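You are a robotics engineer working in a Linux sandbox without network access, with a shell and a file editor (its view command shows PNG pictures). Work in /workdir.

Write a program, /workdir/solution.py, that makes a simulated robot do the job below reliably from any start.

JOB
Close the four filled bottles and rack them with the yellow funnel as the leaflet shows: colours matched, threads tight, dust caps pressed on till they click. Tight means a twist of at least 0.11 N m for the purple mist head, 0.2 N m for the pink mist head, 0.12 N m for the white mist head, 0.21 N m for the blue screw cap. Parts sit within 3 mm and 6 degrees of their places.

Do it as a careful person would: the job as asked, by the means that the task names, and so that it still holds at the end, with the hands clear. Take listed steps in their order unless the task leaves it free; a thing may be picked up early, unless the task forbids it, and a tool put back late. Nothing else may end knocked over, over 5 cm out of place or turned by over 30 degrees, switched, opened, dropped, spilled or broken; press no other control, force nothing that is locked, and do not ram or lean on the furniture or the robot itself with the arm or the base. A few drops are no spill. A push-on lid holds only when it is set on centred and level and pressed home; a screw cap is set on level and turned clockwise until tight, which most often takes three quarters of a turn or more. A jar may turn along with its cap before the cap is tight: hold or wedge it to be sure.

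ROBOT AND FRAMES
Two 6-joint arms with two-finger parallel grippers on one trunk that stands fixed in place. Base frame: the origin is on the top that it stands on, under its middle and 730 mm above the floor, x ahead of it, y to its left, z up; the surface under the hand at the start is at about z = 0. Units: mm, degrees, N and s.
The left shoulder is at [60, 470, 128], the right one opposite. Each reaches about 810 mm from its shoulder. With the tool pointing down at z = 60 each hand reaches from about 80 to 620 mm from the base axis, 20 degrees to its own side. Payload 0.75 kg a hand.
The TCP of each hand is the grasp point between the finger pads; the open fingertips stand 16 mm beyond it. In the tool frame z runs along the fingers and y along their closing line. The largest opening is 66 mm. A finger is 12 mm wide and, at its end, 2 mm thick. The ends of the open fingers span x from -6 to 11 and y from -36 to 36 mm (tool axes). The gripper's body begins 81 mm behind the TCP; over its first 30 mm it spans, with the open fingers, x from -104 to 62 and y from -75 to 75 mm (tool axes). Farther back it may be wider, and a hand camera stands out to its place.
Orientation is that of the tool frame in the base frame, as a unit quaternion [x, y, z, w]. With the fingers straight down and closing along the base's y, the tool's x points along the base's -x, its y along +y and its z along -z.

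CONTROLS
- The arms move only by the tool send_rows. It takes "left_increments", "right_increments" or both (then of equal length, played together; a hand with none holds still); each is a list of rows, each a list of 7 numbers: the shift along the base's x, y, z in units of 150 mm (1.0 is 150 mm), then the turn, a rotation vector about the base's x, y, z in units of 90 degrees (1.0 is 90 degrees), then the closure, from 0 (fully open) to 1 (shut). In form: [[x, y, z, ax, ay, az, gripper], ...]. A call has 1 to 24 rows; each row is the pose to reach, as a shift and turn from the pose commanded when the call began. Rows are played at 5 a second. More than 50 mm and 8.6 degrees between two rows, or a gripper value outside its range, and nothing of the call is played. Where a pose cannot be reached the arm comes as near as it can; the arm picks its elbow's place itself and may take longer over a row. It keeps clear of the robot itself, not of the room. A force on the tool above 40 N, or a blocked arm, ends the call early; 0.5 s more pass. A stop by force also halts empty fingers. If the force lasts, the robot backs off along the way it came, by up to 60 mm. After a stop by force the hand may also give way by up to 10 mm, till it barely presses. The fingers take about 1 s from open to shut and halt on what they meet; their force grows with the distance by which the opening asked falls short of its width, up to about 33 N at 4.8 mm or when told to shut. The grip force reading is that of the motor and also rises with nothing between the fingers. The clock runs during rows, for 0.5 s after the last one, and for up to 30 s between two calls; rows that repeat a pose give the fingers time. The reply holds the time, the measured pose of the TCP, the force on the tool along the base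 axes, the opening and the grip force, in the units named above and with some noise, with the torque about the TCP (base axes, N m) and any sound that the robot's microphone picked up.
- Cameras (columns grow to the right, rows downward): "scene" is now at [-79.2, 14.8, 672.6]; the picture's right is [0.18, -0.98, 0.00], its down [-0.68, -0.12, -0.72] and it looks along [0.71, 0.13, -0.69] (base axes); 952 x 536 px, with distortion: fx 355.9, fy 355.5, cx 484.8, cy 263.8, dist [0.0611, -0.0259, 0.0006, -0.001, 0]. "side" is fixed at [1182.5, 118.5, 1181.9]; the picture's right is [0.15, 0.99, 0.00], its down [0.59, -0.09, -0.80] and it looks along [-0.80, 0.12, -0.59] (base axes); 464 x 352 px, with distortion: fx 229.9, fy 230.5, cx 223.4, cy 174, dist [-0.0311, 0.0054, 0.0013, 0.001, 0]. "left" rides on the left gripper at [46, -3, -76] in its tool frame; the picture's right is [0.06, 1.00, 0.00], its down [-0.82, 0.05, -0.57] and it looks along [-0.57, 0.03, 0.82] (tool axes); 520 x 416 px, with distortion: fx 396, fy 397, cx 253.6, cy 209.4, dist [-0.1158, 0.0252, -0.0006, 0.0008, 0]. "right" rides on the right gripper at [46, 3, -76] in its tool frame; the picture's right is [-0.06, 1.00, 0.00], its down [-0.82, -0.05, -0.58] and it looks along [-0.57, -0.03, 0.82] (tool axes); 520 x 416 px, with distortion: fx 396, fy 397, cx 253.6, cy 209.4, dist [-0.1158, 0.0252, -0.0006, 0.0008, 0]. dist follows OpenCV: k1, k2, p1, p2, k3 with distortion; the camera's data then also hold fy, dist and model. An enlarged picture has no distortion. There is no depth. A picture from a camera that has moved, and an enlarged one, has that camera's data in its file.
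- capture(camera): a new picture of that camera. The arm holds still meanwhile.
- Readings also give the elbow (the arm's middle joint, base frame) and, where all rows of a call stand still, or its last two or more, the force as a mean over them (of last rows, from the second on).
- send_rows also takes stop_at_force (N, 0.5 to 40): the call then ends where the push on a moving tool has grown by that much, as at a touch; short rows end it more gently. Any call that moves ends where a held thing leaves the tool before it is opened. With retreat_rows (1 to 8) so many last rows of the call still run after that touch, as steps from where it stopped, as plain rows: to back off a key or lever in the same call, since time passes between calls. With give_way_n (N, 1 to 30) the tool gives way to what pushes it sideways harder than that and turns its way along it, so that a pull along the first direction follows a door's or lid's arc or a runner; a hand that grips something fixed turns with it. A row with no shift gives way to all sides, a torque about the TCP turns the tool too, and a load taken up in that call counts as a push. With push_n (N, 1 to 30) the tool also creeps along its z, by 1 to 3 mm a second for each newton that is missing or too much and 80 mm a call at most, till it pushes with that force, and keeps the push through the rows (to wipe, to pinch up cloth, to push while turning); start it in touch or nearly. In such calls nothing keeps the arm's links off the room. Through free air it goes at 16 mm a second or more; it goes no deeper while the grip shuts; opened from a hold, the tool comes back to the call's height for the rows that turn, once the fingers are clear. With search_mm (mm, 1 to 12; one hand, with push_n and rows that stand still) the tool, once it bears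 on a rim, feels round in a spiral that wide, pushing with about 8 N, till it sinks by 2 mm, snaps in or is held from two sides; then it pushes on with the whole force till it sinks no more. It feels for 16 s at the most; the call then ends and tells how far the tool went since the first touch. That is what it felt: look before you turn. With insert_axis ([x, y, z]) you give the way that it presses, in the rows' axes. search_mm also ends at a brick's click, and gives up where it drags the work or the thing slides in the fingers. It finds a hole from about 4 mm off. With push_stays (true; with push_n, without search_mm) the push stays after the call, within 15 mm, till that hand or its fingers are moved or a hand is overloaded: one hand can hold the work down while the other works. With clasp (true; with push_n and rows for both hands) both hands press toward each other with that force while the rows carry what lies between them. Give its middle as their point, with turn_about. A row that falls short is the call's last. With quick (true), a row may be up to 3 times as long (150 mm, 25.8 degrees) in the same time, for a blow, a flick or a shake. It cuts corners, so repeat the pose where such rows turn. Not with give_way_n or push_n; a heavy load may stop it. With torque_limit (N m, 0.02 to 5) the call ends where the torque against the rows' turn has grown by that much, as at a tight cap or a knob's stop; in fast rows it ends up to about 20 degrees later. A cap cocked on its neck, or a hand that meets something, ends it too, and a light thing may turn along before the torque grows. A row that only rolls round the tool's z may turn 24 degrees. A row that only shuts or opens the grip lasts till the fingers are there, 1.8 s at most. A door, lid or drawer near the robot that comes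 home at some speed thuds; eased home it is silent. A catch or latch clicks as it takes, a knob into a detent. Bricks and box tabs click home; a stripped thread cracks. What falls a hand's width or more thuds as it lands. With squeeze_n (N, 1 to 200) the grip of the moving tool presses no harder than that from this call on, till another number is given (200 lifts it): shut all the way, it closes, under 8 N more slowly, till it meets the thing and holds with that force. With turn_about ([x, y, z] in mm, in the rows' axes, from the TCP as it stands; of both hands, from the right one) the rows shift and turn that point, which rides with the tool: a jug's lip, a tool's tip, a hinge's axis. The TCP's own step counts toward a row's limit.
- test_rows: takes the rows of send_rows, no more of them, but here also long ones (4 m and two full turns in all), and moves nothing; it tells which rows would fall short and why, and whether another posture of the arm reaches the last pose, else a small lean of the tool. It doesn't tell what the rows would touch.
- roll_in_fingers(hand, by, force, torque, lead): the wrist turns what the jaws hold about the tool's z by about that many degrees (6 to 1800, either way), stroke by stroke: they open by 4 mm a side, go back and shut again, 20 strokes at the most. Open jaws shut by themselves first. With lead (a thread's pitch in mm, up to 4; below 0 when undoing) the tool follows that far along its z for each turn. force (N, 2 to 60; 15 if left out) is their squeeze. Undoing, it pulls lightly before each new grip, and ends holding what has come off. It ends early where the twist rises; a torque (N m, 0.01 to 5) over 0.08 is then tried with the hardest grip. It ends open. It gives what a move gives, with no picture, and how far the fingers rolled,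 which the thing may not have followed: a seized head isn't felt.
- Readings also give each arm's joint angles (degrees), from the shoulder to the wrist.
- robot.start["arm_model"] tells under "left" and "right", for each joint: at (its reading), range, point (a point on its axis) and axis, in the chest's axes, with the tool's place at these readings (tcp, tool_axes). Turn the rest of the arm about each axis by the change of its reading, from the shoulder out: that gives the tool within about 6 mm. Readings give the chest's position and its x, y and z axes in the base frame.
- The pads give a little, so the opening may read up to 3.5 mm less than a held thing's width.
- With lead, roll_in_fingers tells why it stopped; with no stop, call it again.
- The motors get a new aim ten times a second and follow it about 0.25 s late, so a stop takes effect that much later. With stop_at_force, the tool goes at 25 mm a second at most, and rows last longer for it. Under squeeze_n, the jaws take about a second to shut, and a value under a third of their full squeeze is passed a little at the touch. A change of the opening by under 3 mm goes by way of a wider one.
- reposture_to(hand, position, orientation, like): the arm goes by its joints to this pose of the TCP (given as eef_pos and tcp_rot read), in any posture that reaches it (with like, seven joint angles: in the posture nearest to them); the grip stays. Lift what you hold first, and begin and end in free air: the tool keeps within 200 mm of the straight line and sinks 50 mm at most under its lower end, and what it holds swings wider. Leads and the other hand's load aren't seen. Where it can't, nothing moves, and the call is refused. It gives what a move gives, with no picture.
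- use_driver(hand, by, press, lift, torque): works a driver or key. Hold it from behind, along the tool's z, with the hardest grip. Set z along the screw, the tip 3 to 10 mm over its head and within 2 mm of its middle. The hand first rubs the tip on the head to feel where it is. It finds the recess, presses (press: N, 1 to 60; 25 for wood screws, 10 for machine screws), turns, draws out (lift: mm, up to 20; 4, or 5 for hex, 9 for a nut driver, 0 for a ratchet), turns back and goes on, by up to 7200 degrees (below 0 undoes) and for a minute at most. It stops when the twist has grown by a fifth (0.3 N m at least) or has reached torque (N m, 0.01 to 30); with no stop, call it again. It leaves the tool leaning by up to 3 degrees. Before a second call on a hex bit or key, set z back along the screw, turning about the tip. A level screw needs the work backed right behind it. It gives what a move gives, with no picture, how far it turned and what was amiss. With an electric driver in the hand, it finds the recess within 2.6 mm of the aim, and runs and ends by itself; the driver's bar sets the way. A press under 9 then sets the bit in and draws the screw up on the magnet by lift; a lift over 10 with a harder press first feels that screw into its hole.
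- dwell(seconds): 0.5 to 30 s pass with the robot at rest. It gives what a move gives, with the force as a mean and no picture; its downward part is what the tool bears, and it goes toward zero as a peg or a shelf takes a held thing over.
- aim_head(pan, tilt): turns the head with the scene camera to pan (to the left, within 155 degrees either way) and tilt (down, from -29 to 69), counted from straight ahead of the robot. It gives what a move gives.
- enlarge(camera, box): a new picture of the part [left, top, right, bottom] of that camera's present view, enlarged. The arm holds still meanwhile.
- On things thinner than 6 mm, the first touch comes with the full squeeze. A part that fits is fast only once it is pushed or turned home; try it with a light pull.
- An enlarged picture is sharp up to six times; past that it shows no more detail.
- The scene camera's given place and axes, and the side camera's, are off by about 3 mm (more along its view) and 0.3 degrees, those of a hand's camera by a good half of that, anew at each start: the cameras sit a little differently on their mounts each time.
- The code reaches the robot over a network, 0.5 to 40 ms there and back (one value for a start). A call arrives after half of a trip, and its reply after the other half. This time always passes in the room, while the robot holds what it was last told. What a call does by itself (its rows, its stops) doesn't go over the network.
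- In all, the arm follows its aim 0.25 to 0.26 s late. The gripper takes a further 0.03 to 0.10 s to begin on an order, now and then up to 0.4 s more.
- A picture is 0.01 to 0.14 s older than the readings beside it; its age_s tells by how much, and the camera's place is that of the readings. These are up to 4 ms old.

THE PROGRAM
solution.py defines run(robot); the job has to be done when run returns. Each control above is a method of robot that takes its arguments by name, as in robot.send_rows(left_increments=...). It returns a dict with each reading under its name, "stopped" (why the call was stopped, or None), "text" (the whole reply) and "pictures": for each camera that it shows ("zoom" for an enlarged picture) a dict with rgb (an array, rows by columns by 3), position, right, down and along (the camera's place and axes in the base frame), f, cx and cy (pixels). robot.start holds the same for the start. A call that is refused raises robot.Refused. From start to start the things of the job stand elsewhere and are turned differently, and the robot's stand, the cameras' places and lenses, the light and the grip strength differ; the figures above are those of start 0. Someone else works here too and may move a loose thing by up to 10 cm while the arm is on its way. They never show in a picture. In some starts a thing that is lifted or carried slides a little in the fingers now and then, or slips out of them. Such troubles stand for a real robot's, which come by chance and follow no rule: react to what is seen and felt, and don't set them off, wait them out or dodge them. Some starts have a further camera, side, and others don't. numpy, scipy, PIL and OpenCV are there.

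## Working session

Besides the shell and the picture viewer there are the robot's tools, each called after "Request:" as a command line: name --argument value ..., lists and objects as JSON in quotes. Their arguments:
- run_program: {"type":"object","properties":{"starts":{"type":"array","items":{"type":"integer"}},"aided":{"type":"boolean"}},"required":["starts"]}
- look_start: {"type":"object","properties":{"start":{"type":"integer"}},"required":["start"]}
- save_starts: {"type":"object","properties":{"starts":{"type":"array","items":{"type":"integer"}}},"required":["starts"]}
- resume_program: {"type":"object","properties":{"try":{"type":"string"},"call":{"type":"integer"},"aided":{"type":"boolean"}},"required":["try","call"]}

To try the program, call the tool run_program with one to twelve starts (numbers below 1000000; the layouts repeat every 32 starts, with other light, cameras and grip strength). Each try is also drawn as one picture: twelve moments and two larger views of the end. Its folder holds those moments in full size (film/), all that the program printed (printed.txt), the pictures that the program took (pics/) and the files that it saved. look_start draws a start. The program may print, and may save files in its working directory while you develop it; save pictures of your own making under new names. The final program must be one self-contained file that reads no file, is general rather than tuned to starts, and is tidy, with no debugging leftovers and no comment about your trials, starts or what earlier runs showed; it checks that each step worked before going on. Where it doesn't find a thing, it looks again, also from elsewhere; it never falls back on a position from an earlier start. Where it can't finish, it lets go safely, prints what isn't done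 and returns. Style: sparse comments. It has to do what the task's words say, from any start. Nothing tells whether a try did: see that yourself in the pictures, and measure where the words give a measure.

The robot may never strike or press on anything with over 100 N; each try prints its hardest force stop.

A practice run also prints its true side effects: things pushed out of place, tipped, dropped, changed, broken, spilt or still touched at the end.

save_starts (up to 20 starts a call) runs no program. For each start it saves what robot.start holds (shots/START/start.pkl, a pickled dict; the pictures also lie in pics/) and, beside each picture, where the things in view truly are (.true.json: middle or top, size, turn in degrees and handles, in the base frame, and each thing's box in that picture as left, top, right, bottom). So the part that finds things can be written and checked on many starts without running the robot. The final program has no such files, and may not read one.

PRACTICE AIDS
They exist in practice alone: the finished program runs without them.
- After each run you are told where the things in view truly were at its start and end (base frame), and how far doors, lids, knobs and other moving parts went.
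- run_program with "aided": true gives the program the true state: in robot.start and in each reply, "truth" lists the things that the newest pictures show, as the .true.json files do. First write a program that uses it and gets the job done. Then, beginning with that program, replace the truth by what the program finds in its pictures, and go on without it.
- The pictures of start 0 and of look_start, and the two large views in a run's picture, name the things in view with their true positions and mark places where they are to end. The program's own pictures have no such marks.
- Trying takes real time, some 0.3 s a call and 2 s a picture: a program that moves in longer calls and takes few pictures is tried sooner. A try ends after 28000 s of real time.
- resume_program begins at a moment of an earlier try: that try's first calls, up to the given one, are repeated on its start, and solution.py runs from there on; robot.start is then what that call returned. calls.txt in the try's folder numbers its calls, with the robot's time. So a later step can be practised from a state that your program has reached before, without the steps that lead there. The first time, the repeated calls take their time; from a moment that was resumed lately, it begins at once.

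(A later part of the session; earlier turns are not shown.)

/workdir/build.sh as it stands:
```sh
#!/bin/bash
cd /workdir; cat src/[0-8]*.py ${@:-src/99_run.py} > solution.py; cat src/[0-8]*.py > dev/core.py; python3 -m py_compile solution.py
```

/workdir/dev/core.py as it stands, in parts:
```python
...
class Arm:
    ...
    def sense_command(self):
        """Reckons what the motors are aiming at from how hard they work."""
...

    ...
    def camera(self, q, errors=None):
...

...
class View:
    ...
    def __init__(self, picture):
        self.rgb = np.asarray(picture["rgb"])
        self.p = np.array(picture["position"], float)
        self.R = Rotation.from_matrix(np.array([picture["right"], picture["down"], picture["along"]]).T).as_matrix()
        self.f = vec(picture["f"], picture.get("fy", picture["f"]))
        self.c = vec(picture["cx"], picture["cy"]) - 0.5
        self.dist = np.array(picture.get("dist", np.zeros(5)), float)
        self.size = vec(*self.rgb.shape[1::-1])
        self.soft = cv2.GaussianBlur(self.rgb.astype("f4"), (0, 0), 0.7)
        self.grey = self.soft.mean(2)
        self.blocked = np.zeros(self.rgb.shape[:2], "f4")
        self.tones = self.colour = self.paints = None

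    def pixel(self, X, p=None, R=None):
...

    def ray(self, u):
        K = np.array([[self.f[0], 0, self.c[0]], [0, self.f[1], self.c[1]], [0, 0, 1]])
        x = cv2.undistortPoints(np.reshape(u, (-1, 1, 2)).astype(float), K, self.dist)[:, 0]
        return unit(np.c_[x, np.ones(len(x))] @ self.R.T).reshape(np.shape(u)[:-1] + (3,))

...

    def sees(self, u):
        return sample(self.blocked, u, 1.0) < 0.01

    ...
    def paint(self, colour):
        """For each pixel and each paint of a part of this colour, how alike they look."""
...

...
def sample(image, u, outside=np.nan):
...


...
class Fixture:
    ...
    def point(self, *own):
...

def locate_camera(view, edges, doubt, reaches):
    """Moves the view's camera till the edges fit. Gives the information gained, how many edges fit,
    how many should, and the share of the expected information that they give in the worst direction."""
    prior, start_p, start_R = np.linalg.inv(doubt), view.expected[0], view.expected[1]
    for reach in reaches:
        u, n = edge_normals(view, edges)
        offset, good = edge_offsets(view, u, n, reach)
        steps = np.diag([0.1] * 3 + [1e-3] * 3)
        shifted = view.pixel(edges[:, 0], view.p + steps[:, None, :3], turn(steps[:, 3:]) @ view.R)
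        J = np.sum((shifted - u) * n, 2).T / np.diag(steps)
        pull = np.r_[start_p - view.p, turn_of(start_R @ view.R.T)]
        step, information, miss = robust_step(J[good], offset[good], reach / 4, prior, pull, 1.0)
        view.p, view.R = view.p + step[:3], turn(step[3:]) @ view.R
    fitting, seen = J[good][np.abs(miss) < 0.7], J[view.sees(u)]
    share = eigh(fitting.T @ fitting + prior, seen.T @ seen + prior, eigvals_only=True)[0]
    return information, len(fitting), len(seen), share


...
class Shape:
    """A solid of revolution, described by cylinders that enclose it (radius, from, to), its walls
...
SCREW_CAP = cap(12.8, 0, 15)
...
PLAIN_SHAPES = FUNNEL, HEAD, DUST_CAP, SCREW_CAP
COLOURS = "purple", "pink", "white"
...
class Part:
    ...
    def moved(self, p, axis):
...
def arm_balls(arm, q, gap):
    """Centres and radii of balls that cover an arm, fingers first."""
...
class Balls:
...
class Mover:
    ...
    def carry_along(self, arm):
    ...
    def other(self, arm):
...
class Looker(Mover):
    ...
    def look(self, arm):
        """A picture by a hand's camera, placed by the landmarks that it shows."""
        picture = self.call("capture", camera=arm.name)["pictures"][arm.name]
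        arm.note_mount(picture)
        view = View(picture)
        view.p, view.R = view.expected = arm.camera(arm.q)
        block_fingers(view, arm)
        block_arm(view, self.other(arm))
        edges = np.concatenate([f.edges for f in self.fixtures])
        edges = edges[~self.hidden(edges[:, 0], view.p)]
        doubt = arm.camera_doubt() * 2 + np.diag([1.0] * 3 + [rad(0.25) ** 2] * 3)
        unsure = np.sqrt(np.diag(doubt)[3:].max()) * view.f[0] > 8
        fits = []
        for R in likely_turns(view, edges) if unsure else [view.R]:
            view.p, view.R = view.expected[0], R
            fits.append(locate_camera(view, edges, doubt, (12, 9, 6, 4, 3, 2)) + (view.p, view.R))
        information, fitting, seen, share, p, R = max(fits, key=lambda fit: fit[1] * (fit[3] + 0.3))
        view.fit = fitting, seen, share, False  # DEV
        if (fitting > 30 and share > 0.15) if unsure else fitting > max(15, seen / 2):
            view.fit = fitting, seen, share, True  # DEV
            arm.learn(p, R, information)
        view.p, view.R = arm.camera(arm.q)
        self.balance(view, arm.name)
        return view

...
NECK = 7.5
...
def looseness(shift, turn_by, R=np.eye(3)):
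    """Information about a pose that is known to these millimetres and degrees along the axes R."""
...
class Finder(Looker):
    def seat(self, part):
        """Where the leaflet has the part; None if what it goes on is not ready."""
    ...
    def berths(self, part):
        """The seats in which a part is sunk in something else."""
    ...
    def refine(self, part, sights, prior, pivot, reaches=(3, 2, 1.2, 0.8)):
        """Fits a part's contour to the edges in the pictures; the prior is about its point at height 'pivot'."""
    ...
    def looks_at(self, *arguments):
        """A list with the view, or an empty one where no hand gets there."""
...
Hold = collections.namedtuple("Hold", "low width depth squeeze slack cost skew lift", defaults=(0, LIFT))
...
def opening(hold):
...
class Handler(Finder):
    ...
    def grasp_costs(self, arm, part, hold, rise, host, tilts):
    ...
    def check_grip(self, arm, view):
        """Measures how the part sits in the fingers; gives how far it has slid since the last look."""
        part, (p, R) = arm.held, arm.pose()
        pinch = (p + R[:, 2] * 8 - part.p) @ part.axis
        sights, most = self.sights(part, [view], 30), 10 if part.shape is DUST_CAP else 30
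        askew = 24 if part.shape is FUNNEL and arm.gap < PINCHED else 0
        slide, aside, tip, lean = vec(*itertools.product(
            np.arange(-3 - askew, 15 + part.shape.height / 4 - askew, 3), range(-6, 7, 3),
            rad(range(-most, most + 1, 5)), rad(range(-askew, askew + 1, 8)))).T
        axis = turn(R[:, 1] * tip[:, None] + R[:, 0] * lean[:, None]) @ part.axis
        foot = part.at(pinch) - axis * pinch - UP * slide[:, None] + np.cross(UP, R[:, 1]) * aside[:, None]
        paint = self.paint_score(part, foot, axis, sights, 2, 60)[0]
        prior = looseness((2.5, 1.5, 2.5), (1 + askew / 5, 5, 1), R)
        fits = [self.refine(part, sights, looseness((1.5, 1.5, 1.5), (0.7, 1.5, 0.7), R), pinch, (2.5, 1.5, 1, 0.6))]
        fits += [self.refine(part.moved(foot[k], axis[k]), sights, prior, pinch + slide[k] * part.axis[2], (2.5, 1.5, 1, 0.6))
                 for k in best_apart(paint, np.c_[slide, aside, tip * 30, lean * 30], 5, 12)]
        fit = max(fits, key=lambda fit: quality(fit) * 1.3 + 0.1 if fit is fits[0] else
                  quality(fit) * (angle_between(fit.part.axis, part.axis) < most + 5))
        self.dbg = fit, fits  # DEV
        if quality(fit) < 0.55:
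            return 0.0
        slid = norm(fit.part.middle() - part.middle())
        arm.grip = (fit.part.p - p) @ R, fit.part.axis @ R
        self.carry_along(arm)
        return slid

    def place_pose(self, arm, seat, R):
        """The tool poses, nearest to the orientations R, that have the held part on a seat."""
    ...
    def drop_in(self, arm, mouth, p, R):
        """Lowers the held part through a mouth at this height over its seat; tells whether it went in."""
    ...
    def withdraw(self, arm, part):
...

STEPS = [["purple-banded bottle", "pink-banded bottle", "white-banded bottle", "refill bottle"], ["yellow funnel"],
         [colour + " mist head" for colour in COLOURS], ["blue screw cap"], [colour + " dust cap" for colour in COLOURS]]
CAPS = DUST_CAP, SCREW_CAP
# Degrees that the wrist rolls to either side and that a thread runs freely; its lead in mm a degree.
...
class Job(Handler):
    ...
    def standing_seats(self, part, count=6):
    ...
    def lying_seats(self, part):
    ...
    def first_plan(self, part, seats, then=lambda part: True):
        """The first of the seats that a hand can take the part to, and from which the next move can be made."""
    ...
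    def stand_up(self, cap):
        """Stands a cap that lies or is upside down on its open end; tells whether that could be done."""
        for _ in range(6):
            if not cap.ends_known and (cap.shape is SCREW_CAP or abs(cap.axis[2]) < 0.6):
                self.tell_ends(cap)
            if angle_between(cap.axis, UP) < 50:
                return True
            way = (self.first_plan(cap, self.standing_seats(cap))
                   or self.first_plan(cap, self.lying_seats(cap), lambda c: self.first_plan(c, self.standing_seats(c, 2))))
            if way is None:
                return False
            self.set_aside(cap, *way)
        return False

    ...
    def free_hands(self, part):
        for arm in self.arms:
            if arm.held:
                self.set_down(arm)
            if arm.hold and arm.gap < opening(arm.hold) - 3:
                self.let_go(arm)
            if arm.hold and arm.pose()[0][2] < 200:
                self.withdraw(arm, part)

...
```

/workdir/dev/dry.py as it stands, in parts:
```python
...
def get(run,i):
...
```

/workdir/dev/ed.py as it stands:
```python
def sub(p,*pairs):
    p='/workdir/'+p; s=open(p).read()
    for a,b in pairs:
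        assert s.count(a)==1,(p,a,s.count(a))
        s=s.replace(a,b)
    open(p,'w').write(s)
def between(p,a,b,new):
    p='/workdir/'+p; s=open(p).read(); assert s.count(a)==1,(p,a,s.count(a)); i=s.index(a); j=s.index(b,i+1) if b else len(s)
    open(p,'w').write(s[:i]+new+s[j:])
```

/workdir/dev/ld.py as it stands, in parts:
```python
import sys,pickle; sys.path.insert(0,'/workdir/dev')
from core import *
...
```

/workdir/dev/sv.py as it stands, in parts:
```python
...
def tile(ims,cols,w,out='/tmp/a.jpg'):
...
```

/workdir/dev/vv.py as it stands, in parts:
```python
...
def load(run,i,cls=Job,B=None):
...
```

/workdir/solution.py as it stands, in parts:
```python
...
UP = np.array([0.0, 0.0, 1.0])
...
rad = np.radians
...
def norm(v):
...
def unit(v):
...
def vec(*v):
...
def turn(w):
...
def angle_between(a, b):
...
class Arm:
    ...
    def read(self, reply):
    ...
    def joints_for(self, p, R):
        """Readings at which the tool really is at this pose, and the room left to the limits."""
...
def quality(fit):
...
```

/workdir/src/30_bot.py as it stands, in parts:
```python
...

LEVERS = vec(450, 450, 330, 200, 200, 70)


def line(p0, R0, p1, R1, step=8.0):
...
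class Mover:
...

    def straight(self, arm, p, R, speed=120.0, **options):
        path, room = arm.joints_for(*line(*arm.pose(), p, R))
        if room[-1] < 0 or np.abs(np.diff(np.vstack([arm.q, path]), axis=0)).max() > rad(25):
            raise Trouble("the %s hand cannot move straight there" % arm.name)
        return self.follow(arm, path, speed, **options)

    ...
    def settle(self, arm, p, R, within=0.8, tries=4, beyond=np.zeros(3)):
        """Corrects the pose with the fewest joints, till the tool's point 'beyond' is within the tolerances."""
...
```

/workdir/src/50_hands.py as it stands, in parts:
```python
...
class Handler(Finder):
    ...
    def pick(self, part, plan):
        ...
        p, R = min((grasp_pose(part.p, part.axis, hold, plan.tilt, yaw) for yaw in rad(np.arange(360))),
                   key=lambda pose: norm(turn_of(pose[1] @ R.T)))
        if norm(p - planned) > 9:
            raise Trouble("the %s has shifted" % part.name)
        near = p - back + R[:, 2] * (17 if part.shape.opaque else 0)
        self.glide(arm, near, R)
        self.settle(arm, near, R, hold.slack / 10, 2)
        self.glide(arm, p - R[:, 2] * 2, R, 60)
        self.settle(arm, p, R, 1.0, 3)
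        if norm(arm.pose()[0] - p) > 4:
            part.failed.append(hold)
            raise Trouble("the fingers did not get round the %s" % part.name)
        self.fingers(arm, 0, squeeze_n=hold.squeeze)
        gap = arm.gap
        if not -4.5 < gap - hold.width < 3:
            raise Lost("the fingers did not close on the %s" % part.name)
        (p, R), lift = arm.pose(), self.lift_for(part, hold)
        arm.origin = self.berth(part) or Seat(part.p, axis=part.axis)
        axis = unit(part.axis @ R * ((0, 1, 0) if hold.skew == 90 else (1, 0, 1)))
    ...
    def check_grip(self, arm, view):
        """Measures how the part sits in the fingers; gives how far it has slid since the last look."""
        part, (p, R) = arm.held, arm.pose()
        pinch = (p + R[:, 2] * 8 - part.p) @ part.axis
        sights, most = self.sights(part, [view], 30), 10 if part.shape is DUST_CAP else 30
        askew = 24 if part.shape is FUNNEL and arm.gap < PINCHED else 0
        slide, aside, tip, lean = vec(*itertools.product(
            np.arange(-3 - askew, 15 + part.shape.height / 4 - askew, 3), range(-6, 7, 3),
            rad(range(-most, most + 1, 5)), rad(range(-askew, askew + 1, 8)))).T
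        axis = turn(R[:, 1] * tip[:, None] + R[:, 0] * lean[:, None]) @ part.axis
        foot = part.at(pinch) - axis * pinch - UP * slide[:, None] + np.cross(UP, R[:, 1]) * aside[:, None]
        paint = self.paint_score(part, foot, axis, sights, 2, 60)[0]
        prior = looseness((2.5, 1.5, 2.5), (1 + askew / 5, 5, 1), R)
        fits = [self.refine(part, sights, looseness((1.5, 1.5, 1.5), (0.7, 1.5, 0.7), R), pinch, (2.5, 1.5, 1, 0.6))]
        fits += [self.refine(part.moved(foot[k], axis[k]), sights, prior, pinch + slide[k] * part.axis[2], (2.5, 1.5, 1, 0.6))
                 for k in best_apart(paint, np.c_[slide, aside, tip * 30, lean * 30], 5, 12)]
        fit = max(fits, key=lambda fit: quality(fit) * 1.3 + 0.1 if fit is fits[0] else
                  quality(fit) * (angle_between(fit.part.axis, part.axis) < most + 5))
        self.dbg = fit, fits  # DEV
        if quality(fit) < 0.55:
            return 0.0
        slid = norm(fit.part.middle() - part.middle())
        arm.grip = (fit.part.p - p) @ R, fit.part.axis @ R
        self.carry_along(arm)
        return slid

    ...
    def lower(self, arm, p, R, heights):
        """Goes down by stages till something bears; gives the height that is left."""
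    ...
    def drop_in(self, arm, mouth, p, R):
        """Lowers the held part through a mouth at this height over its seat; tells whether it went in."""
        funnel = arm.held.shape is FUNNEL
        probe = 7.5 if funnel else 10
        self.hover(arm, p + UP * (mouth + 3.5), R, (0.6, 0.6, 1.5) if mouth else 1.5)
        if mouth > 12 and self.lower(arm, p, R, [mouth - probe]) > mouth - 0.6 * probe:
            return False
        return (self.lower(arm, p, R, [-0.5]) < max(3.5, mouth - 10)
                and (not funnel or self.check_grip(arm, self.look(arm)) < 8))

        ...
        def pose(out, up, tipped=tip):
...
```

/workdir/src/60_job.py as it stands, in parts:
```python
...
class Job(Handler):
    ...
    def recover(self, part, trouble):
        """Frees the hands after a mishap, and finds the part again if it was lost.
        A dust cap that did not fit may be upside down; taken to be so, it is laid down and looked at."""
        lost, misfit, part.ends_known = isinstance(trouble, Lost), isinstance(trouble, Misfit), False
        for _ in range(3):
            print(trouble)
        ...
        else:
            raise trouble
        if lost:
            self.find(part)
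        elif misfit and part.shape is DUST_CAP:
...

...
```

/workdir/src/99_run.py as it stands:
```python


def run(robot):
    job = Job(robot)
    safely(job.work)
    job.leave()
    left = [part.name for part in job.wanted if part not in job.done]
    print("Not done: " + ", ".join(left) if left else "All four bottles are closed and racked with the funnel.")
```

View /tmp/a.jpg

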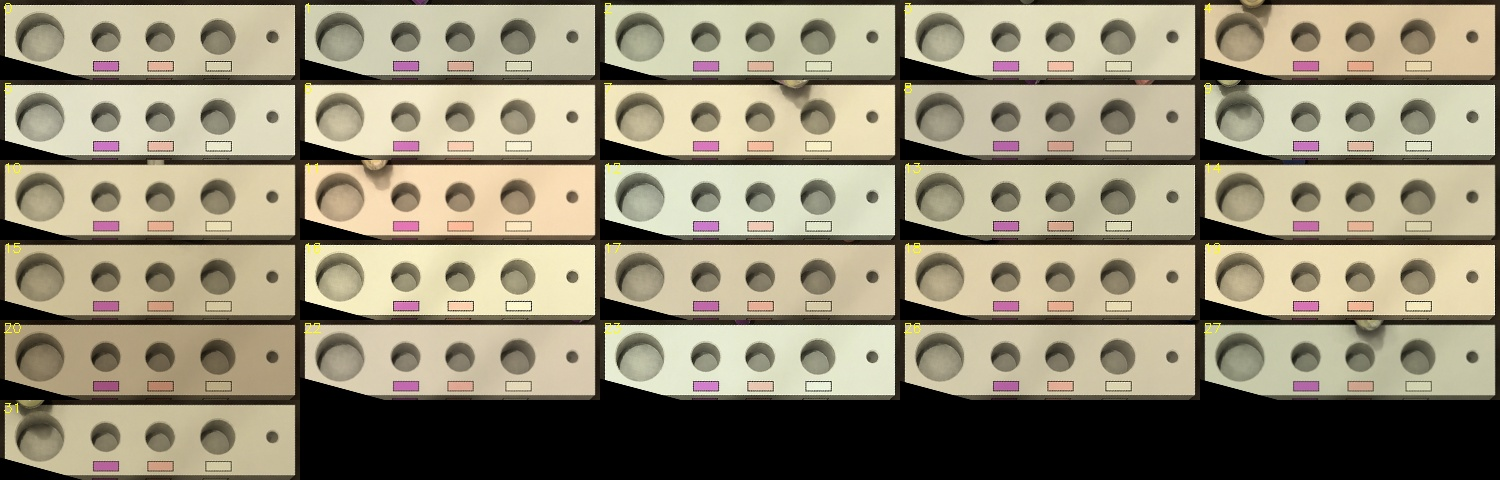

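```bash
cd /workdir && cp -r src /tmp/src_030 && cat > /tmp/ed1.py <<'E'
import sys; sys.path.insert(0,'/workdir/dev')
from ed import *
sub('src/30_bot.py',
('''LEVERS = vec(450, 450, 330, 200, 200, 70)
''','''LEVERS = vec(450, 450, 330, 200, 200, 70)
LEANS = turn(rad([2, 4, 7, 10, 14])[:, None, None] * unit(list(itertools.product((0, -1, 1), repeat=3)))).reshape(-1, 3, 3)
'''),
('''    def straight(self, arm, p, R, speed=120.0, **options):
        path, room = arm.joints_for(*line(*arm.pose(), p, R))
''','''    def straight(self, arm, p, R, speed=120.0, **options):
        """Moves the tool along a line; where a joint would meet its limit, the tool leans as little as will do."""
        reached = arm.joints_for(np.tile(p, (len(LEANS), 1)), R @ LEANS)[1] > rad(0.1)
        path, room = arm.joints_for(*line(*arm.pose(), p, R @ LEANS[reached.argmax()]))
'''))
sub('src/50_hands.py',
('''        self.settle(arm, p, R, 1.0, 3)
        if norm(arm.pose()[0] - p) > 4:
''','''        for within in 1.0, 2.5:
            self.settle(arm, p, R, within, 3)
        if norm(arm.pose()[0] - p) > 4.5:
'''),
('''        fit = max(fits, key=lambda fit: quality(fit) * 1.3 + 0.1 if fit is fits[0] else
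                  quality(fit) * (angle_between(fit.part.axis, part.axis) < most + 5))
''','''        tipped = angle_between([fit.part.axis for fit in fits], part.axis)
        worth = vec(*map(quality, fits)) * (tipped < most + 5) - 0.03 * tipped * (not part.shape.opaque)
        worth[0] = quality(fits[0]) * 1.3 + 0.1
        fit = fits[worth.argmax()]
'''),
('''        return (self.lower(arm, p, R, [-0.5]) < max(3.5, mouth - 10)
''','''        fingertips = (UP * 16 - arm.grip[0]) @ arm.grip[1]
        deepest = max(mouth + 5 - fingertips, -0.5) if funnel else -0.5
        return (self.lower(arm, p, R, [deepest]) < max(3.5, mouth - 10)
'''))
sub('src/60_job.py',
('''        else:
            raise trouble
        if lost:''','''        if any(arm.held for arm in self.arms):
            raise trouble
        if lost:'''))
E
./py /tmp/ed1.py && ./build.sh && cat > /tmp/c3.py <<'E'
import ast,re,collections
s=open('/workdir/solution.py').read(); t=ast.parse(s)
names=set()
for n in ast.walk(t):
    if isinstance(n,(ast.FunctionDef,ast.ClassDef)): names.add(n.name)
    if isinstance(n,ast.Attribute) and isinstance(n.ctx,ast.Store): names.add(n.attr)
    if isinstance(n,ast.Name) and isinstance(n.ctx,ast.Store): names.add(n.id)
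    if isinstance(n,ast.arg): names.add(n.arg)
for k in sorted(names):
    if len(re.findall(r'\b%s\b'%k,s))<2: print('unused',k)
for f in ast.walk(t):
    if isinstance(f,ast.FunctionDef):
        st={n.id for n in ast.walk(f) if isinstance(n,ast.Name) and isinstance(n.ctx,ast.Store)}|{a.arg for a in f.args.args}
        ld={n.id for n in ast.walk(f) if isinstance(n,ast.Name) and isinstance(n.ctx,ast.Load)}
        u=st-ld-{'_','self'}
        if u: print(f.name,u)
for i,l in enumerate(s.split('\n')):
    if len(l)>120: print(i+1,len(l),l)
E
./py /tmp/c3.py
```

```text
unused at_height
585 123         shown = np.where(rounding > 5, wall_seen != end_seen, wall_seen | end_seen & (self.opaque | (z > self.height - 1)))
619 126     return Shape([(stem, 0, foot), (10.5, foot, foot + 14), (8.4, foot + 14, foot + 33)], walls, rims, True, tilts, foot + 14)
638 124           *[(colour + " mist head", HEAD) for colour in COLOURS], *[(colour + " dust cap", DUST_CAP) for colour in COLOURS]]
760 123 LEANS = turn(rad([2, 4, 7, 10, 14])[:, None, None] * unit(list(itertools.product((0, -1, 1), repeat=3)))).reshape(-1, 3, 3)
918 121         return [k for k in known if k not in skip and k is not arm.held] + [Balls(*arm_balls(other, other.q, other.gap))]
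1187 123         if loose and thing.colour == part.colour or part.colour == "white" and not (loose and thing.shape in PLAIN_SHAPES):
1203 129         drawn = cv2.polylines(np.zeros(edges.shape, "u1"), [cv2.convexHull((u * 16).astype("i4"))], True, 255, 1, cv2.LINE_AA, 4)
1224 124             name, height, rise = {DUST_CAP: (part.colour + " mist head", 92, 13), SCREW_CAP: ("refill bottle", -NECK, NECK),
1284 126             inside, outside = np.take_along_axis(sample(view.paint(part.colour), both, 0), paint[None, ..., None], -1)[..., 0]
1575 123                      Hold(1.5, 26, 4, 24, 12, 40, 20), Hold(1.5, 26, 4, 24, 12, 40, -20), Hold(1.5, 15, 4, 24, 12, 30, 90),
1646 125             place, place_q = self.grasp_costs(arm, part.moved(seat.p, seat.axis), hold._replace(skew=90 * (hold.skew == 90)),
1709 126         fits += [self.refine(part.moved(foot[k], axis[k]), sights, prior, pinch + slide[k] * part.axis[2], (2.5, 1.5, 1, 0.6))
1837 121          [colour + " mist head" for colour in COLOURS], ["blue screw cap"], [colour + " dust cap" for colour in COLOURS]]
1891 123                    or self.first_plan(cap, self.lying_seats(cap), lambda c: self.first_plan(c, self.standing_seats(c, 2))))
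2049 121         sunk = [seat.p[2] + seat.rise + 14 - part.p[2] for seat in self.berths(part) if norm((seat.p - part.p)[:2]) < 25]
2106 132         views = [view for y in (-70, 60) for view in self.looks_at(self.rack.point(0, y, 70), 300, vec(-0.3, -0.25, 1), self.right)]
```

```bash
cd /workdir && grep -n "\.ray(" src/*.py; cat > /tmp/ed1.py <<'E'
import sys; sys.path.insert(0,'/workdir/dev')
from ed import *
between('src/20_view.py','    def ray(self, u):','    def sees(self','')
sub('src/20_view.py',
('''        self.tones = self.colour = self.paints = None
''','''        self.tones = self.colour = self.paints = None
'''),
('''def locate_camera(view, edges, doubt, reaches):
    """Moves the view's camera till the edges fit. Gives the information gained, how many edges fit,
    how many should, and the share of the expected information that they give in the worst direction."""
    prior, start_p, start_R = np.linalg.inv(doubt), view.expected[0], view.expected[1]
''','''def locate_camera(view, edges, expected, doubt, reaches):
    """Moves the view's camera till the edges fit. Gives the information gained, how many edges fit,
    how many should, and the share of the expected information that they give in the worst direction."""
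    prior, (start_p, start_R) = np.linalg.inv(doubt), expected
'''))
sub('src/40_look.py',
('view.p, view.R = view.expected = arm.camera(arm.q)','view.p, view.R = expected = arm.camera(arm.q)'),
('view.p, view.R = view.expected[0], R','view.p, view.R = expected[0], R'),
('locate_camera(view, edges, doubt, (12','locate_camera(view, edges, expected, doubt, (12'))
sub('src/25_parts.py',
('''        shown = np.where(rounding > 5, wall_seen != end_seen, wall_seen | end_seen & (self.opaque | (z > self.height - 1)))
''','''        sharp = wall_seen | end_seen & (self.opaque | (z > self.height - 1))
        shown = np.where(rounding > 5, wall_seen != end_seen, sharp)
'''),
('''    return Shape([(stem, 0, foot), (10.5, foot, foot + 14), (8.4, foot + 14, foot + 33)], walls, rims, True, tilts, foot + 14)
''','''    stack = [(stem, 0, foot), (10.5, foot, foot + 14), (8.4, foot + 14, foot + 33)]
    return Shape(stack, walls, rims, True, tilts, foot + 14)
'''),
('''for colour in COLOURS], *[(colour + " dust cap"''','''for colour in COLOURS],
          *[(colour + " dust cap"'''))
sub('src/30_bot.py',
('''LEANS = turn(rad([2, 4, 7, 10, 14])[:, None, None] * unit(list(itertools.product((0, -1, 1), repeat=3)))).reshape(-1, 3, 3)
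''','''LEANS = turn([unit(axis) * rad(by) for by in (2, 4, 7, 10, 14) for axis in itertools.product((0, -1, 1), repeat=3)])
'''),
('''        return [k for k in known if k not in skip and k is not arm.held] + [Balls(*arm_balls(other, other.q, other.gap))]
''','''        known.append(Balls(*arm_balls(other, other.q, other.gap)))
        return [thing for thing in known if thing not in skip and thing is not arm.held]
'''))
sub('src/45_find.py',
('''        if loose and thing.colour == part.colour or part.colour == "white" and not (loose and thing.shape in PLAIN_SHAPES):
''','''        plain = loose and thing.shape in PLAIN_SHAPES
        if loose and thing.colour == part.colour or part.colour == "white" and not plain:
'''),
('''        drawn = cv2.polylines(np.zeros(edges.shape, "u1"), [cv2.convexHull((u * 16).astype("i4"))], True, 255, 1, cv2.LINE_AA, 4)
''','''        hull = cv2.convexHull((u * 16).astype("i4"))
        drawn = cv2.polylines(np.zeros(edges.shape, "u1"), [hull], True, 255, 1, cv2.LINE_AA, 4)
'''),
('''92, 13), SCREW_CAP: ("refill bottle", -NECK, NECK),
''','''92, 13),
                                  SCREW_CAP: ("refill bottle", -NECK, NECK),
'''),
('''            inside, outside = np.take_along_axis(sample(view.paint(part.colour), both, 0), paint[None, ..., None], -1)[..., 0]
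''','''            alike = sample(view.paint(part.colour), both, 0)
            inside, outside = np.take_along_axis(alike, paint[None, ..., None], -1)[..., 0]
'''))
sub('src/50_hands.py',
('''Hold(1.5, 26, 4, 24, 12, 40, -20), Hold(1.5, 15, 4, 24, 12, 30, 90),
                     Hold(''','''Hold(1.5, 26, 4, 24, 12, 40, -20),
                     Hold(1.5, 15, 4, 24, 12, 30, 90), Hold('''),
('''            place, place_q = self.grasp_costs(arm, part.moved(seat.p, seat.axis), hold._replace(skew=90 * (hold.skew == 90)),
                                              seat.rise + 14, seat.host, tilts)
''','''            seated, gripped = part.moved(seat.p, seat.axis), hold._replace(skew=90 * (hold.skew == 90))
            place, place_q = self.grasp_costs(arm, seated, gripped, seat.rise + 14, seat.host, tilts)
'''),
('''        prior = looseness((2.5, 1.5, 2.5), (1 + askew / 5, 5, 1), R)
        fits = [self.refine(part, sights, looseness((1.5, 1.5, 1.5), (0.7, 1.5, 0.7), R), pinch, (2.5, 1.5, 1, 0.6))]
        fits += [self.refine(part.moved(foot[k], axis[k]), sights, prior, pinch + slide[k] * part.axis[2], (2.5, 1.5, 1, 0.6))
''','''        prior, reaches = looseness((2.5, 1.5, 2.5), (1 + askew / 5, 5, 1), R), (2.5, 1.5, 1, 0.6)
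        fits = [self.refine(part, sights, looseness((1.5, 1.5, 1.5), (0.7, 1.5, 0.7), R), pinch, reaches)]
        fits += [self.refine(part.moved(foot[k], axis[k]), sights, prior, pinch + slide[k] * part.axis[2], reaches)
'''))
sub('src/60_job.py',
('''STEPS = [["purple-banded bottle", "pink-banded bottle", "white-banded bottle", "refill bottle"], ["yellow funnel"],
         [colour + " mist head" for colour in COLOURS], ["blue screw cap"], [colour + " dust cap" for colour in COLOURS]]
''','''STEPS = [[colour + "-banded bottle" for colour in COLOURS] + ["refill bottle"],
         ["yellow funnel"],
         [colour + " mist head" for colour in COLOURS],
         ["blue screw cap"],
         [colour + " dust cap" for colour in COLOURS]]
'''),
('''        """Stands a cap that lies or is upside down on its open end; tells whether that could be done."""
''','''        """Stands a cap that lies or is upside down on its open end; tells whether that could be done."""
        def upright(cap):
            return self.first_plan(cap, self.standing_seats(cap, 2))

'''),
('''self.lying_seats(cap), lambda c: self.first_plan(c, self.standing_seats(c, 2))))''','''self.lying_seats(cap), upright))'''),
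('''        sunk = [seat.p[2] + seat.rise + 14 - part.p[2] for seat in self.berths(part) if norm((seat.p - part.p)[:2]) < 25]
''','''        near = [seat for seat in self.berths(part) if norm((seat.p - part.p)[:2]) < 25]
        sunk = [seat.p[2] + seat.rise + 14 - part.p[2] for seat in near]
'''),
('''        views = [view for y in (-70, 60) for view in self.looks_at(self.rack.point(0, y, 70), 300, vec(-0.3, -0.25, 1), self.right)]
''','''        views = [view for y in (-70, 60)
                 for view in self.looks_at(self.rack.point(0, y, 70), 300, vec(-0.3, -0.25, 1), self.right)]
'''),
('''            if arm.hold and arm.gap < opening(arm.hold) - 3:
''','''            if arm.held or arm.hold and arm.gap < opening(arm.hold) - 3:
'''))
E
./py /tmp/ed1.py && cat > build.sh <<'E'
#!/bin/bash
cd /workdir
if [ $# = 0 ]; then cat src/[0-8]*.py src/99_run.py | grep -v '  # DEV$' > solution.py; else cat src/[0-8]*.py $@ > solution.py; fi
cat src/[0-8]*.py > dev/core.py; python3 -m py_compile solution.py
E
./build.sh && ./py /tmp/c3.py; grep -n -E "DEV|dbg" solution.py; cat dev/dry.py | head -60
```

```text
src/20_view.py:34:        d = self.ray(u)
from vv import *
class Dry(Job):
    def send(s,arm,commands,**o):
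        c=np.array(commands); P,R=arm.chain(np.vstack([arm.command,c]))[:2]
        step=norm(np.diff(P,axis=0)).max(); ang=np.degrees(norm(turn_of(R[1:]@flip(R[:-1])))).max()
        arm.command=c[-1]; arm.q=c[-1]+arm.give(c[-1])[1]
        if arm.held: s.carry_along(arm)
        print('  send',len(c),'step %.1f ang %.1f'%(step,ang),np.round(arm.pose()[0],1),arm.held and np.round(arm.held.at(arm.held.shape.stack[-1][1]*0+72*(arm.held.shape is HEAD)),1))
def get(run,i):
    B,v=load(run,i,Dry); a=v.arm; a.force=a.torque=np.zeros(3); a.sense_command(); B.carry_along(a); return B,v,a
if __name__=='__main__':
    import re
    L=open(rd('026:134')+'/out.txt').read()
    for n in 'white mist head','blue screw cap':
        i=[int(x) for x in re.findall(r'grip v(\d+)',L.split('PICK '+n)[1])][2]
        B,v,a=get('026:134',i); seat=B.seat(a.held); p,R=B.place_pose(a,seat,a.pose()[1]); print(n,a.name,seat.p)
        for w in 0,1: print(B.hook_on(a,seat,p,R,w))
    B,v,a=get('026:134',53); seat=B.seat(a.held); p,R=B.place_pose(a,seat,a.pose()[1])
    B.lower=lambda *k: 30; print(B.drop_in(a,24,p,R))
```

```bash
cd /workdir && cat > /tmp/c4.py <<'E'
import sys; sys.path.insert(0,'/workdir/dev')
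from dry import *
st,log,ex=pickle.load(open('runs/030_start232/log.pkl','rb'))
B,v=load('030:232',57,Dry); a=B.left; a.read(log[219][2]); a.sense_command(); P=a.held; a.held=None
print(np.degrees(a.q),np.degrees(a.limits).T)
R0=a.pose()[1]; B.withdraw(a,P); print(angle_between(R0[:,2],a.pose()[1][:,2]),np.degrees(a.q))
for run,i in ('030:232',54),('028:186',38),('028:178',23),('028:179',46),('028:182',14),('030:165',70):
    B,v=load(run,i,Dry); a=v.arm; B.carry_along(a); g=a.grip; s=B.check_grip(a,v); print(run,i,a.held.name,round(s,1),angle_between(g[1],a.grip[1]).round(1))
B,v,a=get('030:165',74); seat=B.seat(a.held); p,R=B.place_pose(a,seat,a.pose()[1])
B.look=lambda arm:v; B.check_grip=lambda *k:0
print(B.drop_in(a,22,p,R))
B,v=load('030:165',65,Dry); a=v.arm
st,log,ex=pickle.load(open('runs/030_start165/log.pkl','rb')); r=log[v.d['call']-1][2]; r['pictures'][a.name]['rgb']=v.rgb
B.call=lambda *k,**o:r; a.read(r); w=B.look(a); print(w.fit,norm(w.p-v.p))
E
./py /tmp/c4.py
```

```text
[-71.7   42.63  50.74  -1.87  95.67  -1.58] [[-175. -104.    2. -175. -105. -175.]
 [ 175.   70.  178.  175.  126.  175.]]
  send 8 step 21.0 ang 1.7 [216.9 -36.7 171.7] None
4.0122378248705255 [-71.69  45.29  30.23  -1.73 109.5   -1.65]
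030:232 54 refill bottle 0.0 0.0
028:186 38 refill bottle 0.3 0.5
028:178 23 pink-banded bottle 16.3 4.0
028:179 46 white-banded bottle 29.6 1.2
028:182 14 purple-banded bottle 8.7 0.6
030:165 70 yellow funnel 21.0 15.9
  send 3 step 15.7 ang 1.0 [ 212.6 -276.5   74.1] [ 215.  -279.9   35.5]
  send 4 step 8.2 ang 0.9 [ 212.6 -276.5   63.1] [ 215.  -279.9   24.5]
  send 4 step 8.1 ang 0.9 [ 212.6 -276.5   52.2] [ 215.  -279.9   13.6]
TrueTraceback (most recent call last):
  File "/tmp/c4.py", line 14, in <module>
    B.call=lambda *k,**o:r; a.read(r); w=B.look(a); print(w.fit,norm(w.p-v.p))
                            ~~~~~~^^^
  File "/workdir/dev/core.py", line 117, in read
    self.read_p = np.array(reply[self.name + "_eef_pos"], float)
                           ~~~~~^^^^^^^^^^^^^^^^^^^^^^^^
KeyError: 'right_eef_pos'
```

```bash
cd /workdir && sed -i 's/a.read(r); w=/a.read([x[2] for x in log[:v.d["call"]] if "right_eef_pos" in x[2]][-1]); w=/' /tmp/c4.py && ./py /tmp/c4.py | tail -1
mkdir -p dev/versions; ./build.sh; cp solution.py dev/versions/v1.py; tail -22 solution.py
```

```text
(75, 77, np.float64(0.8934134230707925), True) 0.9272979182877672
                break

    def leave(self):
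        """Lets go of everything and takes the hands away."""
        for arm in self.arms:
            safely(self.free_hands, arm.held or self.wanted[0])
            safely(self.park, arm)


def safely(action, *arguments):
    try:
        action(*arguments)
    except Exception as error:
        print("Stopped: %s" % error)


def run(robot):
    job = Job(robot)
    safely(job.work)
    job.leave()
    left = [part.name for part in job.wanted if part not in job.done]
    print("Not done: " + ", ".join(left) if left else "All four bottles are closed and racked with the funnel.")
```

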